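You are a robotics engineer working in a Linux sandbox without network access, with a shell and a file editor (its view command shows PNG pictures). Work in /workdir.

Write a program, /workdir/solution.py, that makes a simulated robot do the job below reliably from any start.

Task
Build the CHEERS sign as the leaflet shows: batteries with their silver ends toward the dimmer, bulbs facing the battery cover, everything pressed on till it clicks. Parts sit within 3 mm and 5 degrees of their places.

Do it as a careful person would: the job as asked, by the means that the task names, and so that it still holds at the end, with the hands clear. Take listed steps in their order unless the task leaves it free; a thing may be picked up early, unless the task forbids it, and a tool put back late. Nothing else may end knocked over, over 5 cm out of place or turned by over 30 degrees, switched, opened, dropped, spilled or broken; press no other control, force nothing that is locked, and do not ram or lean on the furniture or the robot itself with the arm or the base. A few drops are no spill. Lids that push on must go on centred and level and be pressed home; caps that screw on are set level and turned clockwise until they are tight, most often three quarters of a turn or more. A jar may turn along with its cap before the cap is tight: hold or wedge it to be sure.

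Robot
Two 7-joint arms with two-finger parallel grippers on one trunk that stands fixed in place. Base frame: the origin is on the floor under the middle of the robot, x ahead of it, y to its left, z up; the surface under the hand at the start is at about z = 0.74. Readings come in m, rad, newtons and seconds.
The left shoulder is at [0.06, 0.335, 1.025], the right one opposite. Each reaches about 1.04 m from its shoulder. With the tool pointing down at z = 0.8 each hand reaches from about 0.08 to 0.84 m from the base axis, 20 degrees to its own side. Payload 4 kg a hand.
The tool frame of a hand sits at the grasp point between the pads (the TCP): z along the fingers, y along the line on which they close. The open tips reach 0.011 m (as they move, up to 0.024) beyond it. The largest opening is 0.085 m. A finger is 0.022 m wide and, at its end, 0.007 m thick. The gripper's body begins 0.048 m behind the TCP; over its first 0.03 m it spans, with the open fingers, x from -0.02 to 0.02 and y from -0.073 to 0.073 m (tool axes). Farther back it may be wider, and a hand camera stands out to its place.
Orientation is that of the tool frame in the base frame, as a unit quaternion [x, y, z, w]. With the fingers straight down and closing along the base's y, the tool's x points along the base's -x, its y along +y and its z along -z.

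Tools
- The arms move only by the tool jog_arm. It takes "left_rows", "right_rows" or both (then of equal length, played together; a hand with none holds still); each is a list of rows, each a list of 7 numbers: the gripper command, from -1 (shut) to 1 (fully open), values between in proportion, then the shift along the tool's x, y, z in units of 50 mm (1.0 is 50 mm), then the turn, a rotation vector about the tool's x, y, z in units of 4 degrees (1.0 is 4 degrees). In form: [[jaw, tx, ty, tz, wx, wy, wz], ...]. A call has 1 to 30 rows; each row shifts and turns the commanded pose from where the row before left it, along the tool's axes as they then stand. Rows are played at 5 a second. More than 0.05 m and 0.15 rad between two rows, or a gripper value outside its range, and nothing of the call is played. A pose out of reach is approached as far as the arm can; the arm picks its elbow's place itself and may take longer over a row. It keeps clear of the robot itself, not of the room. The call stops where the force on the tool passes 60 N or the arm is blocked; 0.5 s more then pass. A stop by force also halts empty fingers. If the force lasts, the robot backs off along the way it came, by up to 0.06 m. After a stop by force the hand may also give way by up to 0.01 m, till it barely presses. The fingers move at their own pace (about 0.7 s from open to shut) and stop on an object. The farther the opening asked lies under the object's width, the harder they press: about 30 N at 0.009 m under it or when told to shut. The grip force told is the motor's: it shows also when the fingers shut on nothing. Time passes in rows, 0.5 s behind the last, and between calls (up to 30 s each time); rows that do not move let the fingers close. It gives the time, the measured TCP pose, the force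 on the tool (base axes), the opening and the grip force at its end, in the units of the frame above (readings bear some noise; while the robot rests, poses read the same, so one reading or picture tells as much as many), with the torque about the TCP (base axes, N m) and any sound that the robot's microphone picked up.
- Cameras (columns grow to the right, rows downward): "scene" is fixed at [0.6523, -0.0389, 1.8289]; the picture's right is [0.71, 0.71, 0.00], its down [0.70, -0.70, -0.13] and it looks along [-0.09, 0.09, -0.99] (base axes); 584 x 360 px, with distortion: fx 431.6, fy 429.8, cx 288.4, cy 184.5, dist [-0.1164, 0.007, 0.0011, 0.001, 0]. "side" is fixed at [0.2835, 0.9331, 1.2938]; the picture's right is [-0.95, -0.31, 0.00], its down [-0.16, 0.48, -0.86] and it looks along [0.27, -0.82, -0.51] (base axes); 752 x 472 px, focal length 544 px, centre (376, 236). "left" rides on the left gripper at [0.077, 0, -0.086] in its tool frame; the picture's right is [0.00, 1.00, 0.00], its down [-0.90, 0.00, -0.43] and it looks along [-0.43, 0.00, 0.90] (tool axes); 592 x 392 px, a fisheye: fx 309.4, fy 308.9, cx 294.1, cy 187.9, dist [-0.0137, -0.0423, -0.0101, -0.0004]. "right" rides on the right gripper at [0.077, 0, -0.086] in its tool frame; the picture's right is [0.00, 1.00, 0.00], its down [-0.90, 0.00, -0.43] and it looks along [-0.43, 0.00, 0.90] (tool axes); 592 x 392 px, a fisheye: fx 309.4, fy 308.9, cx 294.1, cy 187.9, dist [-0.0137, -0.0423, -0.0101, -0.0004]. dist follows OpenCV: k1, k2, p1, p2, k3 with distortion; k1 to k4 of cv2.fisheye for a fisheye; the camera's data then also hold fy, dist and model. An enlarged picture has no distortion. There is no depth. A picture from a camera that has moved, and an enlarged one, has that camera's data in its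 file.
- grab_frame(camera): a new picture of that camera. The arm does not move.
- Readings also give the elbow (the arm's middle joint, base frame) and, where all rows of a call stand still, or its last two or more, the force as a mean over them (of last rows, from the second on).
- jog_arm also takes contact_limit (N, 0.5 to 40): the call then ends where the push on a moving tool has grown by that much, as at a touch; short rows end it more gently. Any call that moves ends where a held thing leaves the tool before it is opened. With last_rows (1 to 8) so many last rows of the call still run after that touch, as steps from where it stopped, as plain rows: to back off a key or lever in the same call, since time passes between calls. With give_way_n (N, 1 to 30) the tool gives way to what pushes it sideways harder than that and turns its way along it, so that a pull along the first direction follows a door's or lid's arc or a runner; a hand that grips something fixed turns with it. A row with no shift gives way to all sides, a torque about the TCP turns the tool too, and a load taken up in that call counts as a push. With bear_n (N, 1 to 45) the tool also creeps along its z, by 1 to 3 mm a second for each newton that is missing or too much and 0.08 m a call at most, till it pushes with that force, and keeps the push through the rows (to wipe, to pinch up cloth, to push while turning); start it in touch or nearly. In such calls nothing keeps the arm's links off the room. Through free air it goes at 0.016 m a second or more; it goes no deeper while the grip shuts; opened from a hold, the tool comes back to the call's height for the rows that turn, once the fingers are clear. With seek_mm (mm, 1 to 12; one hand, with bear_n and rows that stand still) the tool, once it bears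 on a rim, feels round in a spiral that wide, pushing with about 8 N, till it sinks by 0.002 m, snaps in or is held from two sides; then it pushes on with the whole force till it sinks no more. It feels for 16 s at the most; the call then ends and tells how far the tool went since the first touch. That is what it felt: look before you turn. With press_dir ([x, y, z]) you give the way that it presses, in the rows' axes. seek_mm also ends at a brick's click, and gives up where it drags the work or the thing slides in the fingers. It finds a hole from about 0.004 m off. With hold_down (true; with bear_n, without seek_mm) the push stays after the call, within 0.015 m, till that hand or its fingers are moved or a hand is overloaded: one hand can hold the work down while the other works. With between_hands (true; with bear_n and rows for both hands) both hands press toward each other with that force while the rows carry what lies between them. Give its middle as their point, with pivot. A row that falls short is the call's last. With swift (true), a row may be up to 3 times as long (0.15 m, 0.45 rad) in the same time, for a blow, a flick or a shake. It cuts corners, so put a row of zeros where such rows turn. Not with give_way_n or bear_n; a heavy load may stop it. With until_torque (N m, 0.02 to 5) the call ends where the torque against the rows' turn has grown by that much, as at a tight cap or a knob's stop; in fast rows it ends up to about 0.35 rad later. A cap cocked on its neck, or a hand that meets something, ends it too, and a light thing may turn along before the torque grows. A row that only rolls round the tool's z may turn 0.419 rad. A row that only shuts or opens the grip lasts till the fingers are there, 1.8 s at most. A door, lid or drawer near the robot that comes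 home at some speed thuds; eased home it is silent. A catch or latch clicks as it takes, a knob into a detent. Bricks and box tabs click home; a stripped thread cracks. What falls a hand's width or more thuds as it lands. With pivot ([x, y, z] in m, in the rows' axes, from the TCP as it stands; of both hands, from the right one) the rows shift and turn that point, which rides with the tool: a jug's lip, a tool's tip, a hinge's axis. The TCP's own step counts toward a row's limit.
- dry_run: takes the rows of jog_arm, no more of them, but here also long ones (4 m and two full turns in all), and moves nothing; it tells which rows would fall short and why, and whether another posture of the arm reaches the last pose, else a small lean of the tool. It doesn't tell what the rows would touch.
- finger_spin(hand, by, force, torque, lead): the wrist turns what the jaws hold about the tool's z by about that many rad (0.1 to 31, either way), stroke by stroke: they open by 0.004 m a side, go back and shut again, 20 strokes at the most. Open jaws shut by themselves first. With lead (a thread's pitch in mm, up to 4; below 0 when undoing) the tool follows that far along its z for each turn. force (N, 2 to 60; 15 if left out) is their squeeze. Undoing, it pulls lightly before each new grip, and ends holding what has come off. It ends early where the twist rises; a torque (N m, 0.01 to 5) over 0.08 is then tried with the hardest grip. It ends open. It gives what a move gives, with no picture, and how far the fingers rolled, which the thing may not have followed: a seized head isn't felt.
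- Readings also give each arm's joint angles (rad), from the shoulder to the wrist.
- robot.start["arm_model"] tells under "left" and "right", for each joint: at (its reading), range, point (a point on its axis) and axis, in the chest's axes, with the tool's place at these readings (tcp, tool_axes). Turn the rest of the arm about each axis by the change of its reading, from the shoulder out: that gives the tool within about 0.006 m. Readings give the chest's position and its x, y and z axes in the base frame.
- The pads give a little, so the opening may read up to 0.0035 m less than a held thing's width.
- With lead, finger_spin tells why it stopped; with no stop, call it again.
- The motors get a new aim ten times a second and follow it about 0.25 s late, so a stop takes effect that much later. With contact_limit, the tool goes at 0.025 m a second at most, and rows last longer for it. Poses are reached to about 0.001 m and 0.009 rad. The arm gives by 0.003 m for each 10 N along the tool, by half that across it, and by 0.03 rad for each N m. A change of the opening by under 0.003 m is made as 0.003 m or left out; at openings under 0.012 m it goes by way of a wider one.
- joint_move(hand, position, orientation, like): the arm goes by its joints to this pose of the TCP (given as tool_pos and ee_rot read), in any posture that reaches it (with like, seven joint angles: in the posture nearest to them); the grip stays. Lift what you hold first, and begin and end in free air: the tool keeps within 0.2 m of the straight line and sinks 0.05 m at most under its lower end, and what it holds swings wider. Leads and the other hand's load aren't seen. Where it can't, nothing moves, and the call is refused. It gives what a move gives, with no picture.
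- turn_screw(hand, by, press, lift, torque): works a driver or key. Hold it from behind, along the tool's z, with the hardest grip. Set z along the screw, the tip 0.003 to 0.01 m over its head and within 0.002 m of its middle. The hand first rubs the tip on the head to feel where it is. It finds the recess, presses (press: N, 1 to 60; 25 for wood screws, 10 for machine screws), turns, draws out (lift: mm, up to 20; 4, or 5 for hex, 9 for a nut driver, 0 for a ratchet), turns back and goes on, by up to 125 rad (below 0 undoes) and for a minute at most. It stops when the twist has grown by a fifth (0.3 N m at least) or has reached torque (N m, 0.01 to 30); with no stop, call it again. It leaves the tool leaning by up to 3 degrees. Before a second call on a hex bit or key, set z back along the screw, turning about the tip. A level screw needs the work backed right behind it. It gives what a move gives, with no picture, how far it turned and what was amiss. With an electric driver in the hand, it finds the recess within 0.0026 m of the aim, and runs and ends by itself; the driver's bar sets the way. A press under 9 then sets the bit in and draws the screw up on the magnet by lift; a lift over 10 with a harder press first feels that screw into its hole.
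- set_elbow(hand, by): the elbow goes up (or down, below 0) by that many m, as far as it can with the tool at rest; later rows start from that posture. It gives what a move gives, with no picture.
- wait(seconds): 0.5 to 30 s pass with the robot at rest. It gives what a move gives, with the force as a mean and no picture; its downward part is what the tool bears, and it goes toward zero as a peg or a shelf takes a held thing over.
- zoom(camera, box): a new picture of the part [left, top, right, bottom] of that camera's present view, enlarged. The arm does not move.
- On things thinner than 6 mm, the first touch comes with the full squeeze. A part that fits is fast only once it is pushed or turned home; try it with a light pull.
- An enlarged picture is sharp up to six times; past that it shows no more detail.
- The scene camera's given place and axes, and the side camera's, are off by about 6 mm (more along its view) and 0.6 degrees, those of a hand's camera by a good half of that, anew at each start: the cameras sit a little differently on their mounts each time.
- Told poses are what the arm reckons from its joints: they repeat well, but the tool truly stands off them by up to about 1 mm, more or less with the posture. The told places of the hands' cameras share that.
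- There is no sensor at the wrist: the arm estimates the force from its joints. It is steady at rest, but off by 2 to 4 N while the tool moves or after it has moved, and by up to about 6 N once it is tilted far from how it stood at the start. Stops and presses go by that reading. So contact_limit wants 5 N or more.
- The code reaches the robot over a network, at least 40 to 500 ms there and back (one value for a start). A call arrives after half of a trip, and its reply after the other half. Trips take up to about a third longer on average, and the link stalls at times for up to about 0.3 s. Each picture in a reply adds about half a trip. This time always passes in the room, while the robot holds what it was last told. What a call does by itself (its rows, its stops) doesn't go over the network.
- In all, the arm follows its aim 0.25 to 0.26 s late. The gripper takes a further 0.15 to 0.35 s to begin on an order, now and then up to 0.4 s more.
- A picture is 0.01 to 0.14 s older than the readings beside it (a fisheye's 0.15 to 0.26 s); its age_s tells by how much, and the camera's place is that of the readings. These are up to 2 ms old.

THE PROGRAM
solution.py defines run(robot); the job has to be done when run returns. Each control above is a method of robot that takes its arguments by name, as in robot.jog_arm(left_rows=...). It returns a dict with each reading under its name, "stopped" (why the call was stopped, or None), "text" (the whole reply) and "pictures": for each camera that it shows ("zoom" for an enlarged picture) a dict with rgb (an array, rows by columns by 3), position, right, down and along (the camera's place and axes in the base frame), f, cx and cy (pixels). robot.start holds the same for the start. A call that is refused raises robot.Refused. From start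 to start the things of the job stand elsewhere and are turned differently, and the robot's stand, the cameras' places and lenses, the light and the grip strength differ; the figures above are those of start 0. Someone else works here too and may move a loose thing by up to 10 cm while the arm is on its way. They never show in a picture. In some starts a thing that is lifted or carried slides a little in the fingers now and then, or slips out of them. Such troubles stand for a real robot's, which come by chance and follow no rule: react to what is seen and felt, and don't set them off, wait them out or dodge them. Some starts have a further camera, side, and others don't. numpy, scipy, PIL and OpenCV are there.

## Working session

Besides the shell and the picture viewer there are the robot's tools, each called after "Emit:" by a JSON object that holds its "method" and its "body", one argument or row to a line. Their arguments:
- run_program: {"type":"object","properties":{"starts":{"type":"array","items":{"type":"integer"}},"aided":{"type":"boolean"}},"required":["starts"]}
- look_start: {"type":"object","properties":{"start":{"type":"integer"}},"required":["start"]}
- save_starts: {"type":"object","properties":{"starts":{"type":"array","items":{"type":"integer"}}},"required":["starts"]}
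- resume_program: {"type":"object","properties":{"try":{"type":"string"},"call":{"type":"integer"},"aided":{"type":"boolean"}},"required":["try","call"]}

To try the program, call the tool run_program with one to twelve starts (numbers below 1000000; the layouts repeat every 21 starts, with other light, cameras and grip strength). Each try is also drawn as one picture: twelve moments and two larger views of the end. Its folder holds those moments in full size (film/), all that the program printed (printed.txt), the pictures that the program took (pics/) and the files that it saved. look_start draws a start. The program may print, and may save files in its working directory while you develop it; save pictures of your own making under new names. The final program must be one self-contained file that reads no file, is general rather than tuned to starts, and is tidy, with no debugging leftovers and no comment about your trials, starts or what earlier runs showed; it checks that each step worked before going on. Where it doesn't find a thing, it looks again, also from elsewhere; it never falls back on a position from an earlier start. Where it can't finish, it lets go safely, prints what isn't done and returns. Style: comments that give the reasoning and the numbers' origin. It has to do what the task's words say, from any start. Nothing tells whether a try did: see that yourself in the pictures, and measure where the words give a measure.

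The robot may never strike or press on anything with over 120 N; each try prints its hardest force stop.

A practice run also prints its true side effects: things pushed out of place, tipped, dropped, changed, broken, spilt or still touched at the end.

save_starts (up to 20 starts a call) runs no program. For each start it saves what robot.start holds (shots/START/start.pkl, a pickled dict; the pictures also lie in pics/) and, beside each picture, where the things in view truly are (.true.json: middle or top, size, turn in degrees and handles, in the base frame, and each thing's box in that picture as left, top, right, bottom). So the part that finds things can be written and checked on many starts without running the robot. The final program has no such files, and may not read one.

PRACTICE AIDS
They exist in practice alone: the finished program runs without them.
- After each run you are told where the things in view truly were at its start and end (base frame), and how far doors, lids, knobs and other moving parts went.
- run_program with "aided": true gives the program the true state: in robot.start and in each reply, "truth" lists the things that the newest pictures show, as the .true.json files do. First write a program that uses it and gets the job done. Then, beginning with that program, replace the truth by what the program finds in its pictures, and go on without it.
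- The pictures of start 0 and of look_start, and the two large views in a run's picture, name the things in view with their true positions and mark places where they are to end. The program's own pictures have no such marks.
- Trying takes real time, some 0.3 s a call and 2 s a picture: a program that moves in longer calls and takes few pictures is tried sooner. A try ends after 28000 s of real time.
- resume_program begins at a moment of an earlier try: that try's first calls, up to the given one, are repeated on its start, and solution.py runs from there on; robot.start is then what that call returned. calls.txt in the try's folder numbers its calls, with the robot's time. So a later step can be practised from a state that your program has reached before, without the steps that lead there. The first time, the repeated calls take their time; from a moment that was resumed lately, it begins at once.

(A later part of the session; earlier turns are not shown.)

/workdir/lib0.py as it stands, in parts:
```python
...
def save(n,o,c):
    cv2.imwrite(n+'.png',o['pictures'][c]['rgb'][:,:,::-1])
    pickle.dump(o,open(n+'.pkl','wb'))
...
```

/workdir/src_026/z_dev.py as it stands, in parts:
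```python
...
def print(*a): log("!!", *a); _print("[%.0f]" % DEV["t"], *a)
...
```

Emit:
{"method": "run_program", "body": {
  "starts": [1019,1020,1021,1022,1023,1024,1025,1026,1027,1028,2001,2002]
}}

```text
start 1019: the program ran to its end; ended at 1546 s after 654 calls; force stops 0; side effects: none; picture: runs/030_start1019/film.png
truly, at the start (base frame, m): battery middle [0.341, 0.388, 0.747], turned 15.0 degrees; battery middle [0.712, -0.067, 0.747], turned -127.0 degrees; battery middle [0.419, 0.303, 0.747], turned -176.0 degrees; battery cover middle [0.724, 0.28, 0.751], turned -86.0 degrees; dimmer knob middle [0.325, 0.007, 0.749], turned 103.0 degrees; shamrock middle [0.499, -0.15, 0.751], turned 7.0 degrees; c letter middle [0.638, -0.228, 0.751], turned 160.0 degrees; h letter middle [0.604, 0.614, 0.751], turned -24.0 degrees; e letter middle [0.496, 0.585, 0.751], turned -5.0 degrees; e letter middle [0.594, -0.017, 0.751], turned -118.0 degrees; r letter middle [0.708, 0.431, 0.751], turned -6.0 degrees; s letter middle [0.462, 0.453, 0.751], turned -38.0 degrees; shamrock middle [0.844, -0.012, 0.751], turned -103.0 degrees; sign base middle [0.555, 0.25, 0.762], turned -90.0 degrees; cell rest middle [0.665, 0.25, 0.743], turned -90.0 degrees
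truly, at the end (base frame, m): battery middle [0.532, 0.293, 0.777], turned -90.0 degrees; battery middle [0.532, 0.235, 0.777], turned -90.0 degrees; battery middle [0.531, 0.351, 0.777], turned -90.0 degrees; battery cover middle [0.531, 0.293, 0.778], turned -90.0 degrees; dimmer knob middle [0.532, 0.12, 0.775], turned 112.0 degrees; shamrock middle [0.582, 0.439, 0.802], turned -90.0 degrees; c letter middle [0.582, 0.385, 0.804], turned -90.0 degrees; h letter middle [0.582, 0.331, 0.804], turned -90.0 degrees; e letter middle [0.582, 0.223, 0.804], turned -90.0 degrees; e letter middle [0.582, 0.277, 0.804], turned -90.0 degrees; r letter middle [0.583, 0.169, 0.804], turned -90.0 degrees; s letter middle [0.583, 0.115, 0.804], turned -90.0 degrees; shamrock middle [0.583, 0.061, 0.802], turned -90.0 degrees; sign base middle [0.555, 0.25, 0.762], turned -90.0 degrees; cell rest middle [0.665, 0.25, 0.743], turned -90.0 degrees

start 1020: the program ran to its end; ended at 2088 s after 916 calls; force stops 0; side effects: none; picture: runs/030_start1020/film.png
truly, at the start (base frame, m): battery middle [0.573, 0.397, 0.747], turned 9.0 degrees; battery middle [0.656, -0.179, 0.747], turned 33.0 degrees; battery middle [0.477, 0.143, 0.747], turned 113.0 degrees; battery cover middle [0.768, 0.166, 0.751], turned -86.0 degrees; dimmer knob middle [0.698, -0.243, 0.749], turned -80.0 degrees; shamrock middle [0.534, -0.286, 0.751], turned -174.0 degrees; c letter middle [0.798, -0.315, 0.751], turned 168.0 degrees; h letter middle [0.643, 0.552, 0.751], turned 87.0 degrees; e letter middle [0.486, 0.513, 0.751], turned -84.0 degrees; e letter middle [0.745, -0.131, 0.751], turned 101.0 degrees; r letter middle [0.723, 0.391, 0.751], turned -16.0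 degrees; s letter middle [0.479, 0.382, 0.751], turned 56.0 degrees; shamrock middle [0.429, 0.043, 0.751], turned 102.0 degrees; sign base middle [0.605, 0.1, 0.762], turned -90.0 degrees; cell rest middle [0.715, 0.1, 0.743], turned -90.0 degrees
truly, at the end (base frame, m): battery middle [0.582, 0.143, 0.777], turned -90.0 degrees; battery middle [0.582, 0.085, 0.777], turned -90.0 degrees; battery middle [0.582, 0.201, 0.777], turned -90.0 degrees; battery cover middle [0.581, 0.143, 0.778], turned -90.0 degrees; dimmer knob middle [0.582, -0.03, 0.775], turned -42.0 degrees; shamrock middle [0.633, -0.089, 0.802], turned -90.0 degrees; c letter middle [0.632, 0.235, 0.804], turned -90.0 degrees; h letter middle [0.632, 0.181, 0.804], turned -90.0 degrees; e letter middle [0.632, 0.127, 0.804], turned -90.0 degrees; e letter middle [0.633, 0.073, 0.804], turned -90.0 degrees; r letter middle [0.633, 0.019, 0.804], turned -90.0 degrees; s letter middle [0.633, -0.035, 0.804], turned -90.0 degrees; shamrock middle [0.632, 0.289, 0.802], turned -90.0 degrees; sign base middle [0.606, 0.1, 0.762], turned -90.0 degrees
Setback: the fingers did not close on the battery as they should
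Setback: the battery is not where it was
Setback: the battery has slipped out of the fingers
Setback: the battery has slipped out of the fingers
Setback: the shamrock has slipped out of the fingers
Setback: the E has slipped out of the fingers
Setback: the R has slipped out of the fingers
Setback: the R has slipped out of the fingers
Setback: the S has slipped out of the fingers

start 1021: the program ran to its end; ended at 1791 s after 838 calls; force stops 0; side effects: none; picture: runs/030_start1021/film.png
truly, at the start (base frame, m): battery middle [0.692, -0.013, 0.747], turned -76.0 degrees; battery middle [0.745, -0.021, 0.747], turned -119.0 degrees; battery middle [0.789, 0.15, 0.747], turned -134.0 degrees; battery cover middle [0.709, 0.135, 0.751], turned -88.0 degrees; dimmer knob middle [0.665, -0.11, 0.749], turned 80.0 degrees; shamrock middle [0.526, -0.216, 0.751], turned 80.0 degrees; c letter middle [0.378, -0.196, 0.751], turned -17.0 degrees; h letter middle [0.533, 0.547, 0.751], turned -64.0 degrees; e letter middle [0.671, 0.437, 0.751], turned 148.0 degrees; e letter middle [0.43, 0.074, 0.751], turned -153.0 degrees; r letter middle [0.436, 0.31, 0.751], turned 104.0 degrees; s letter middle [0.642, 0.625, 0.751], turned -31.0 degrees; shamrock middle [0.513, -0.106, 0.751], turned -61.0 degrees; sign base middle [0.555, 0.2, 0.762], turned -90.0 degrees; cell rest middle [0.665, 0.2, 0.743], turned -90.0 degrees
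truly, at the end (base frame, m): battery middle [0.531, 0.301, 0.777], turned -90.0 degrees; battery middle [0.531, 0.243, 0.777], turned -90.0 degrees; battery middle [0.531, 0.185, 0.777], turned -90.0 degrees; battery cover middle [0.531, 0.243, 0.778], turned -90.0 degrees; dimmer knob middle [0.531, 0.07, 0.775], turned 112.0 degrees; shamrock middle [0.582, 0.011, 0.802], turned -90.0 degrees; c letter middle [0.582, 0.335, 0.804], turned -90.0 degrees; h letter middle [0.582, 0.281, 0.804], turned -90.0 degrees; e letter middle [0.582, 0.227, 0.804], turned -90.0 degrees; e letter middle [0.582, 0.173, 0.804], turned -90.0 degrees; r letter middle [0.582, 0.119, 0.804], turned -90.0 degrees; s letter middle [0.582, 0.065, 0.804], turned -89.0 degrees; shamrock middle [0.582, 0.389, 0.802], turned -90.0 degrees; sign base middle [0.555, 0.2, 0.762], turned -90.0 degrees; cell rest middle [0.665, 0.2, 0.743], turned -90.0 degrees
Setback: the knob has slipped out of the fingers
Setback: the fingers did not close on the C as they should
Setback: the C is not where it was
Setback: the E has slipped out of the fingers
Setback: the E has slipped out of the fingers
Setback: the shamrock has slipped out of the fingers

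start 1022: the program ran to its end; ended at 1615 s after 777 calls; force stops 0; side effects: none; picture: runs/030_start1022/film.png
truly, at the start (base frame, m): battery middle [0.708, 0.466, 0.747], turned 25.0 degrees; battery middle [0.479, -0.05, 0.747], turned -12.0 degrees; battery middle [0.774, 0.087, 0.747], turned 83.0 degrees; battery cover middle [0.813, 0.308, 0.751], turned -86.0 degrees; dimmer knob middle [0.825, 0.011, 0.749], turned 20.0 degrees; shamrock middle [0.706, -0.089, 0.751], turned 157.0 degrees; c letter middle [0.453, 0.018, 0.751], turned -102.0 degrees; h letter middle [0.741, 0.539, 0.751], turned 31.0 degrees; e letter middle [0.468, 0.37, 0.751], turned 6.0 degrees; e letter middle [0.456, 0.197, 0.751], turned -139.0 degrees; r letter middle [0.737, 0.608, 0.751], turned 78.0 degrees; s letter middle [0.483, 0.571, 0.751], turned -61.0 degrees; shamrock middle [0.605, -0.113, 0.751], turned -4.0 degrees; sign base middle [0.605, 0.25, 0.762], turned -90.0 degrees; cell rest middle [0.715, 0.309, 0.743], turned -85.0 degrees
truly, at the end (base frame, m): battery middle [0.581, 0.293, 0.777], turned -90.0 degrees; battery middle [0.581, 0.351, 0.777], turned -90.0 degrees; battery middle [0.581, 0.235, 0.777], turned -90.0 degrees; battery cover middle [0.581, 0.293, 0.778], turned -90.0 degrees; dimmer knob middle [0.581, 0.12, 0.775], turned -15.0 degrees; shamrock middle [0.632, 0.061, 0.802], turned -90.0 degrees; c letter middle [0.632, 0.385, 0.804], turned -90.0 degrees; h letter middle [0.632, 0.331, 0.804], turned -90.0 degrees; e letter middle [0.632, 0.277, 0.804], turned -90.0 degrees; e letter middle [0.632, 0.223, 0.804], turned -90.0 degrees; r letter middle [0.632, 0.169, 0.804], turned -90.0 degrees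; s letter middle [0.632, 0.115, 0.804], turned -90.0 degrees; shamrock middle [0.632, 0.439, 0.802], turned -90.0 degrees; sign base middle [0.605, 0.25, 0.762], turned -90.0 degrees
Setback: the fingers did not close on the shamrock as they should
Setback: the shamrock is not where it was

start 1023: the program ran to its end; ended at 1725 s after 762 calls; force stops 0; side effects: none; picture: runs/030_start1023/film.png
truly, at the start (base frame, m): battery middle [0.756, 0.336, 0.747], turned 125.0 degrees; battery middle [0.75, 0.236, 0.747], turned 71.0 degrees; battery middle [0.453, 0.004, 0.747], turned 64.0 degrees; battery cover middle [0.745, 0.098, 0.751], turned -66.0 degrees; dimmer knob middle [0.757, -0.147, 0.749], turned 180.0 degrees; shamrock middle [0.363, -0.231, 0.751], turned -38.0 degrees; c letter middle [0.586, -0.196, 0.751], turned -70.0 degrees; h letter middle [0.462, 0.394, 0.751], turned -92.0 degrees; e letter middle [0.487, 0.482, 0.751], turned 81.0 degrees; e letter middle [0.47, -0.389, 0.751], turned -2.0 degrees; r letter middle [0.668, 0.329, 0.751], turned 151.0 degrees; s letter middle [0.638, 0.465, 0.751], turned 100.0 degrees; shamrock middle [0.436, -0.089, 0.751], turned 111.0 degrees; sign base middle [0.555, 0.1, 0.762], turned -90.0 degrees; cell rest middle [0.665, 0.1, 0.743], turned -90.0 degrees
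truly, at the end (base frame, m): battery middle [0.531, 0.085, 0.777], turned -89.0 degrees; battery middle [0.531, 0.143, 0.777], turned -90.0 degrees; battery middle [0.531, 0.201, 0.777], turned -90.0 degrees; battery cover middle [0.531, 0.143, 0.778], turned -90.0 degrees; dimmer knob middle [0.531, -0.03, 0.775], turned -127.0 degrees; shamrock middle [0.583, -0.089, 0.802], turned -90.0 degrees; c letter middle [0.582, 0.235, 0.804], turned -90.0 degrees; h letter middle [0.582, 0.181, 0.804], turned -90.0 degrees; e letter middle [0.582, 0.127, 0.804], turned -90.0 degrees; e letter middle [0.582, 0.073, 0.804], turned -90.0 degrees; r letter middle [0.582, 0.019, 0.804], turned -90.0 degrees; s letter middle [0.582, -0.035, 0.804], turned -90.0 degrees; shamrock middle [0.582, 0.289, 0.802], turned -90.0 degrees; sign base middle [0.555, 0.1, 0.762], turned -90.0 degrees
Setback: the cover has slid too far in the fingers

start 1024: the program ran to its end; ended at 1574 s after 731 calls; force stops 0; side effects: none; picture: runs/030_start1024/film.png
truly, at the start (base frame, m): battery middle [0.453, 0.115, 0.747], turned 106.0 degrees; battery middle [0.775, 0.452, 0.747], turned -60.0 degrees; battery middle [0.739, -0.038, 0.747], turned -119.0 degrees; battery cover middle [0.782, 0.199, 0.751], turned -94.0 degrees; dimmer knob middle [0.498, 0.145, 0.749], turned -129.0 degrees; shamrock middle [0.497, -0.104, 0.751], turned -88.0 degrees; c letter middle [0.399, -0.144, 0.751], turned 103.0 degrees; h letter middle [0.655, 0.441, 0.751], turned 87.0 degrees; e letter middle [0.491, 0.367, 0.751], turned 98.0 degrees; e letter middle [0.627, -0.18, 0.751], turned -20.0 degrees; r letter middle [0.564, 0.569, 0.751], turned 158.0 degrees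; s letter middle [0.537, 0.408, 0.751], turned 68.0 degrees; shamrock middle [0.745, -0.173, 0.751], turned -37.0 degrees; sign base middle [0.605, 0.15, 0.762], turned -90.0 degrees; cell rest middle [0.715, 0.15, 0.743], turned -90.0 degrees
truly, at the end (base frame, m): battery middle [0.581, 0.251, 0.777], turned -89.0 degrees; battery middle [0.582, 0.135, 0.777], turned -90.0 degrees; battery middle [0.581, 0.193, 0.777], turned -91.0 degrees; battery cover middle [0.581, 0.193, 0.778], turned -90.0 degrees; dimmer knob middle [0.581, 0.02, 0.775], turned -165.0 degrees; shamrock middle [0.632, -0.039, 0.802], turned -90.0 degrees; c letter middle [0.632, 0.285, 0.804], turned -90.0 degrees; h letter middle [0.632, 0.231, 0.804], turned -90.0 degrees; e letter middle [0.632, 0.123, 0.804], turned -90.0 degrees; e letter middle [0.632, 0.177, 0.804], turned -90.0 degrees; r letter middle [0.632, 0.069, 0.804], turned -89.0 degrees; s letter middle [0.632, 0.015, 0.804], turned -89.0 degrees; shamrock middle [0.632, 0.339, 0.802], turned -89.0 degrees; sign base middle [0.605, 0.15, 0.762], turned -90.0 degrees
Setback: the fingers did not close on the shamrock as they should
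Setback: the shamrock is not where it was
Setback: the base did not look as expected, and has been located anew

start 1025: the program ran to its end; ended at 1413 s after 692 calls; force stops 0; side effects: none; picture: runs/030_start1025/film.png
truly, at the start (base frame, m): battery middle [0.638, 0.577, 0.747], turned -158.0 degrees; battery middle [0.672, -0.037, 0.747], turned 108.0 degrees; battery middle [0.45, 0.325, 0.747], turned -117.0 degrees; battery cover middle [0.728, 0.233, 0.751], turned -78.0 degrees; dimmer knob middle [0.673, 0.071, 0.749], turned 7.0 degrees; shamrock middle [0.751, -0.03, 0.751], turned 19.0 degrees; c letter middle [0.597, -0.069, 0.751], turned 47.0 degrees; h letter middle [0.752, 0.47, 0.751], turned -21.0 degrees; e letter middle [0.469, 0.728, 0.751], turned 75.0 degrees; e letter middle [0.393, -0.011, 0.751], turned -163.0 degrees; r letter middle [0.716, 0.415, 0.751], turned -120.0 degrees; s letter middle [0.381, 0.442, 0.751], turned 91.0 degrees; shamrock middle [0.662, -0.205, 0.751], turned 145.0 degrees; sign base middle [0.555, 0.25, 0.762], turned -90.0 degrees; cell rest middle [0.665, 0.25, 0.743], turned -90.0 degrees
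truly, at the end (base frame, m): battery middle [0.532, 0.293, 0.777], turned -90.0 degrees; battery middle [0.532, 0.235, 0.777], turned -90.0 degrees; battery middle [0.532, 0.351, 0.777], turned -90.0 degrees; battery cover middle [0.531, 0.293, 0.778], turned -90.0 degrees; dimmer knob middle [0.531, 0.12, 0.775], turned -22.0 degrees; shamrock middle [0.582, 0.439, 0.802], turned -90.0 degrees; c letter middle [0.582, 0.385, 0.804], turned -90.0 degrees; h letter middle [0.582, 0.331, 0.804], turned -90.0 degrees; e letter middle [0.582, 0.223, 0.804], turned -90.0 degrees; e letter middle [0.582, 0.277, 0.804], turned -90.0 degrees; r letter middle [0.582, 0.169, 0.804], turned -90.0 degrees; s letter middle [0.582, 0.115, 0.804], turned -90.0 degrees; shamrock middle [0.582, 0.061, 0.802], turned -90.0 degrees; sign base middle [0.555, 0.25, 0.762], turned -90.0 degrees; cell rest middle [0.665, 0.25, 0.743], turned -90.0 degrees

start 1026: the program ran to its end; ended at 1506 s after 690 calls; force stops 0; side effects: none; picture: runs/030_start1026/film.png
truly, at the start (base frame, m): battery middle [0.425, 0.161, 0.747], turned -129.0 degrees; battery middle [0.79, -0.086, 0.747], turned -76.0 degrees; battery middle [0.708, -0.354, 0.747], turned -41.0 degrees; battery cover middle [0.771, 0.072, 0.751], turned -83.0 degrees; dimmer knob middle [0.619, -0.263, 0.749], turned -118.0 degrees; shamrock middle [0.579, -0.418, 0.751], turned 147.0 degrees; c letter middle [0.403, -0.208, 0.751], turned -151.0 degrees; h letter middle [0.7, 0.255, 0.751], turned 49.0 degrees; e letter middle [0.538, 0.39, 0.751], turned 132.0 degrees; e letter middle [0.502, -0.253, 0.751], turned 131.0 degrees; r letter middle [0.413, 0.346, 0.751], turned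 -49.0 degrees; s letter middle [0.738, 0.367, 0.751], turned -146.0 degrees; shamrock middle [0.702, -0.237, 0.751], turned 171.0 degrees; sign base middle [0.605, 0.05, 0.762], turned -90.0 degrees; cell rest middle [0.715, 0.05, 0.743], turned -90.0 degrees
truly, at the end (base frame, m): battery middle [0.581, 0.151, 0.777], turned -90.0 degrees; battery middle [0.582, 0.035, 0.777], turned -90.0 degrees; battery middle [0.581, 0.093, 0.777], turned -90.0 degrees; battery cover middle [0.581, 0.093, 0.778], turned -90.0 degrees; dimmer knob middle [0.581, -0.08, 0.775], turned -88.0 degrees; shamrock middle [0.633, -0.139, 0.802], turned -90.0 degrees; c letter middle [0.632, 0.185, 0.804], turned -89.0 degrees; h letter middle [0.632, 0.131, 0.804], turned -90.0 degrees; e letter middle [0.632, 0.077, 0.804], turned -90.0 degrees; e letter middle [0.632, 0.023, 0.804], turned -90.0 degrees; r letter middle [0.632, -0.031, 0.804], turned -90.0 degrees; s letter middle [0.632, -0.085, 0.804], turned -90.0 degrees; shamrock middle [0.632, 0.239, 0.802], turned -90.0 degrees

start 1027: the program ran to its end; ended at 1534 s after 690 calls; force stops 0; side effects: none; picture: runs/030_start1027/film.png
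truly, at the start (base frame, m): battery middle [0.713, 0.408, 0.747], turned -24.0 degrees; battery middle [0.778, -0.047, 0.747], turned 173.0 degrees; battery middle [0.507, 0.071, 0.747], turned -156.0 degrees; battery cover middle [0.783, 0.131, 0.751], turned -87.0 degrees; dimmer knob middle [0.828, -0.148, 0.749], turned -22.0 degrees; shamrock middle [0.764, -0.282, 0.751], turned -19.0 degrees; c letter middle [0.721, -0.134, 0.751], turned -10.0 degrees; h letter middle [0.638, 0.573, 0.751], turned 87.0 degrees; e letter middle [0.385, 0.18, 0.751], turned 122.0 degrees; e letter middle [0.624, -0.274, 0.751], turned 126.0 degrees; r letter middle [0.414, 0.385, 0.751], turned 69.0 degrees; s letter middle [0.756, 0.296, 0.751], turned -10.0 degrees; shamrock middle [0.527, -0.329, 0.751], turned -2.0 degrees; sign base middle [0.605, 0.1, 0.762], turned -90.0 degrees; cell rest middle [0.715, 0.1, 0.743], turned -90.0 degrees
truly, at the end (base frame, m): battery middle [0.582, 0.143, 0.777], turned -90.0 degrees; battery middle [0.581, 0.085, 0.777], turned -90.0 degrees; battery middle [0.581, 0.201, 0.777], turned -90.0 degrees; battery cover middle [0.581, 0.143, 0.778], turned -90.0 degrees; dimmer knob middle [0.581, -0.03, 0.775], turned 19.0 degrees; shamrock middle [0.632, 0.289, 0.802], turned -90.0 degrees; c letter middle [0.632, 0.235, 0.804], turned -90.0 degrees; h letter middle [0.632, 0.181, 0.804], turned -90.0 degrees; e letter middle [0.632, 0.127, 0.804], turned -90.0 degrees; e letter middle [0.632, 0.073, 0.804], turned -90.0 degrees; r letter middle [0.632, 0.019, 0.804], turned -90.0 degrees; s letter middle [0.632, -0.035, 0.804], turned -90.0 degrees; shamrock middle [0.632, -0.089, 0.802], turned -90.0 degrees; sign base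 middle [0.605, 0.1, 0.762], turned -90.0 degrees
Setback: the fingers did not close on the battery as they should
Setback: the battery is not where it was

start 1028: the program ran to its end; ended at 1491 s after 668 calls; force stops 0; side effects: none; picture: runs/030_start1028/film.png
truly, at the start (base frame, m): battery middle [0.63, 0.595, 0.747], turned 42.0 degrees; battery middle [0.709, 0.589, 0.747], turned -173.0 degrees; battery middle [0.692, 0.059, 0.747], turned -134.0 degrees; battery cover middle [0.708, 0.257, 0.751], turned -91.0 degrees; dimmer knob middle [0.432, 0.165, 0.749], turned -173.0 degrees; shamrock middle [0.643, -0.056, 0.751], turned 36.0 degrees; c letter middle [0.444, 0.022, 0.751], turned -52.0 degrees; h letter middle [0.452, 0.527, 0.751], turned -90.0 degrees; e letter middle [0.798, 0.536, 0.751], turned -80.0 degrees; e letter middle [0.754, -0.024, 0.751], turned -122.0 degrees; r letter middle [0.74, 0.411, 0.751], turned -158.0 degrees; s letter middle [0.604, 0.527, 0.751], turned 84.0 degrees; shamrock middle [0.509, -0.143, 0.751], turned 105.0 degrees; sign base middle [0.555, 0.25, 0.762], turned -90.0 degrees; cell rest middle [0.665, 0.25, 0.743], turned -90.0 degrees
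truly, at the end (base frame, m): battery middle [0.531, 0.235, 0.777], turned -90.0 degrees; battery middle [0.531, 0.351, 0.777], turned -90.0 degrees; battery middle [0.531, 0.293, 0.777], turned -90.0 degrees; battery cover middle [0.531, 0.293, 0.778], turned -90.0 degrees; dimmer knob middle [0.531, 0.12, 0.775], turned -158.0 degrees; shamrock middle [0.582, 0.439, 0.802], turned -90.0 degrees; c letter middle [0.582, 0.385, 0.804], turned -90.0 degrees; h letter middle [0.582, 0.331, 0.804], turned -90.0 degrees; e letter middle [0.582, 0.277, 0.804], turned -90.0 degrees; e letter middle [0.582, 0.223, 0.804], turned -90.0 degrees; r letter middle [0.582, 0.169, 0.804], turned -90.0 degrees; s letter middle [0.582, 0.115, 0.804], turned -90.0 degrees; shamrock middle [0.582, 0.061, 0.802], turned -90.0 degrees; sign base middle [0.555, 0.25, 0.762], turned -90.0 degrees; cell rest middle [0.665, 0.25, 0.743], turned -90.0 degrees
Setback: the fingers did not close on the battery as they should
Setback: the battery is not where it was

start 2001: the program ran to its end; ended at 1602 s after 769 calls; force stops 0; side effects: none; picture: runs/030_start2001/film.png
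truly, at the start (base frame, m): battery middle [0.649, 0.38, 0.747], turned 151.0 degrees; battery middle [0.595, -0.133, 0.747], turned -168.0 degrees; battery middle [0.71, -0.252, 0.747], turned -153.0 degrees; battery cover middle [0.743, 0.151, 0.751], turned -113.0 degrees; dimmer knob middle [0.703, -0.158, 0.749], turned 120.0 degrees; shamrock middle [0.622, -0.335, 0.751], turned -70.0 degrees; c letter middle [0.441, -0.122, 0.751], turned -56.0 degrees; h letter middle [0.57, 0.603, 0.751], turned 150.0 degrees; e letter middle [0.756, 0.458, 0.751], turned 151.0 degrees; e letter middle [0.644, -0.037, 0.751], turned -87.0 degrees; r letter middle [0.484, 0.475, 0.751], turned 62.0 degrees; s letter middle [0.748, 0.336, 0.751], turned 121.0 degrees; shamrock middle [0.45, 0.179, 0.751], turned 55.0 degrees; sign base middle [0.555, 0.15, 0.762], turned -90.0 degrees; cell rest middle [0.665, 0.15, 0.743], turned -90.0 degrees
truly, at the end (base frame, m): battery middle [0.531, 0.251, 0.777], turned -90.0 degrees; battery middle [0.531, 0.193, 0.777], turned -90.0 degrees; battery middle [0.531, 0.135, 0.777], turned -90.0 degrees; battery cover middle [0.531, 0.193, 0.778], turned -90.0 degrees; dimmer knob middle [0.531, 0.02, 0.775], turned 151.0 degrees; shamrock middle [0.582, 0.339, 0.802], turned -90.0 degrees; c letter middle [0.582, 0.285, 0.804], turned -90.0 degrees; h letter middle [0.582, 0.231, 0.804], turned -90.0 degrees; e letter middle [0.582, 0.123, 0.804], turned -90.0 degrees; e letter middle [0.582, 0.177, 0.804], turned -90.0 degrees; r letter middle [0.582, 0.069, 0.804], turned -90.0 degrees; s letter middle [0.582, 0.015, 0.804], turned -90.0 degrees; shamrock middle [0.582, -0.039, 0.802], turned -90.0 degrees; sign base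 middle [0.555, 0.15, 0.762], turned -90.0 degrees
Setback: the battery is not where it was
Setback: the shamrock has slipped out of the fingers

start 2002: the program ran to its end; ended at 1630 s after 822 calls; force stops 0; side effects: none; picture: runs/030_start2002/film.png
truly, at the start (base frame, m): battery middle [0.783, 0.286, 0.747], turned -38.0 degrees; battery middle [0.478, -0.106, 0.747], turned 14.0 degrees; battery middle [0.7, 0.123, 0.754], turned 6.0 degrees; battery cover middle [0.812, 0.071, 0.751], turned 62.0 degrees; dimmer knob middle [0.698, -0.057, 0.749], turned -46.0 degrees; shamrock middle [0.388, -0.13, 0.751], turned -56.0 degrees; c letter middle [0.473, -0.347, 0.751], turned -108.0 degrees; h letter middle [0.616, 0.583, 0.751], turned 34.0 degrees; e letter middle [0.416, 0.383, 0.751], turned -127.0 degrees; e letter middle [0.775, -0.183, 0.751], turned 36.0 degrees; r letter middle [0.742, 0.413, 0.751], turned -98.0 degrees; s letter middle [0.711, 0.529, 0.751], turned -179.0 degrees; shamrock middle [0.457, 0.046, 0.751], turned -115.0 degrees; sign base middle [0.605, 0.1, 0.762], turned -90.0 degrees; cell rest middle [0.709, 0.128, 0.743], turned -96.0 degrees
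truly, at the end (base frame, m): battery middle [0.582, 0.143, 0.777], turned -90.0 degrees; battery middle [0.582, 0.085, 0.777], turned -90.0 degrees; battery middle [0.581, 0.201, 0.777], turned -90.0 degrees; battery cover middle [0.581, 0.143, 0.778], turned 90.0 degrees; dimmer knob middle [0.582, -0.03, 0.775], turned -24.0 degrees; shamrock middle [0.633, -0.089, 0.802], turned -90.0 degrees; c letter middle [0.632, 0.235, 0.804], turned -90.0 degrees; h letter middle [0.632, 0.181, 0.804], turned -90.0 degrees; e letter middle [0.632, 0.127, 0.804], turned -90.0 degrees; e letter middle [0.632, 0.073, 0.804], turned -90.0 degrees; r letter middle [0.633, 0.019, 0.804], turned -90.0 degrees; s letter middle [0.633, -0.035, 0.804], turned -90.0 degrees; shamrock middle [0.632, 0.289, 0.802], turned -90.0 degrees; sign base middle [0.605, 0.1, 0.762], turned -90.0 degrees
Setback: the E is not where it was
```

```bash
cd /workdir && python - <<'E'
from PIL import Image
import glob
fs=sorted(glob.glob('runs/030_start1019/pics/*_zoom.png'))
print(len(fs),[f[-12:-9] for f in fs[:45]])
sel=[fs[8],fs[9],fs[10]]+fs[34:40]
W=Image.new('RGB',(3*592,3*592))
for i,f in enumerate(sel):
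    W.paste(Image.open(f),(i%3*592,i//3*592))
W.save('v/a.png')
E
```

```text
88 ['006', '010', '016', '022', '027', '031', '035', '039', '043', '047', '050', '054', '059', '064', '067', '071', '076', '080', '087', '098', '103', '114', '120', '130', '136', '146', '153', '163', '169', '179', '187', '197', '201', '211', '216', '226', '232', '242', '249', '261', '273', '283', '288', '298', '304']
```

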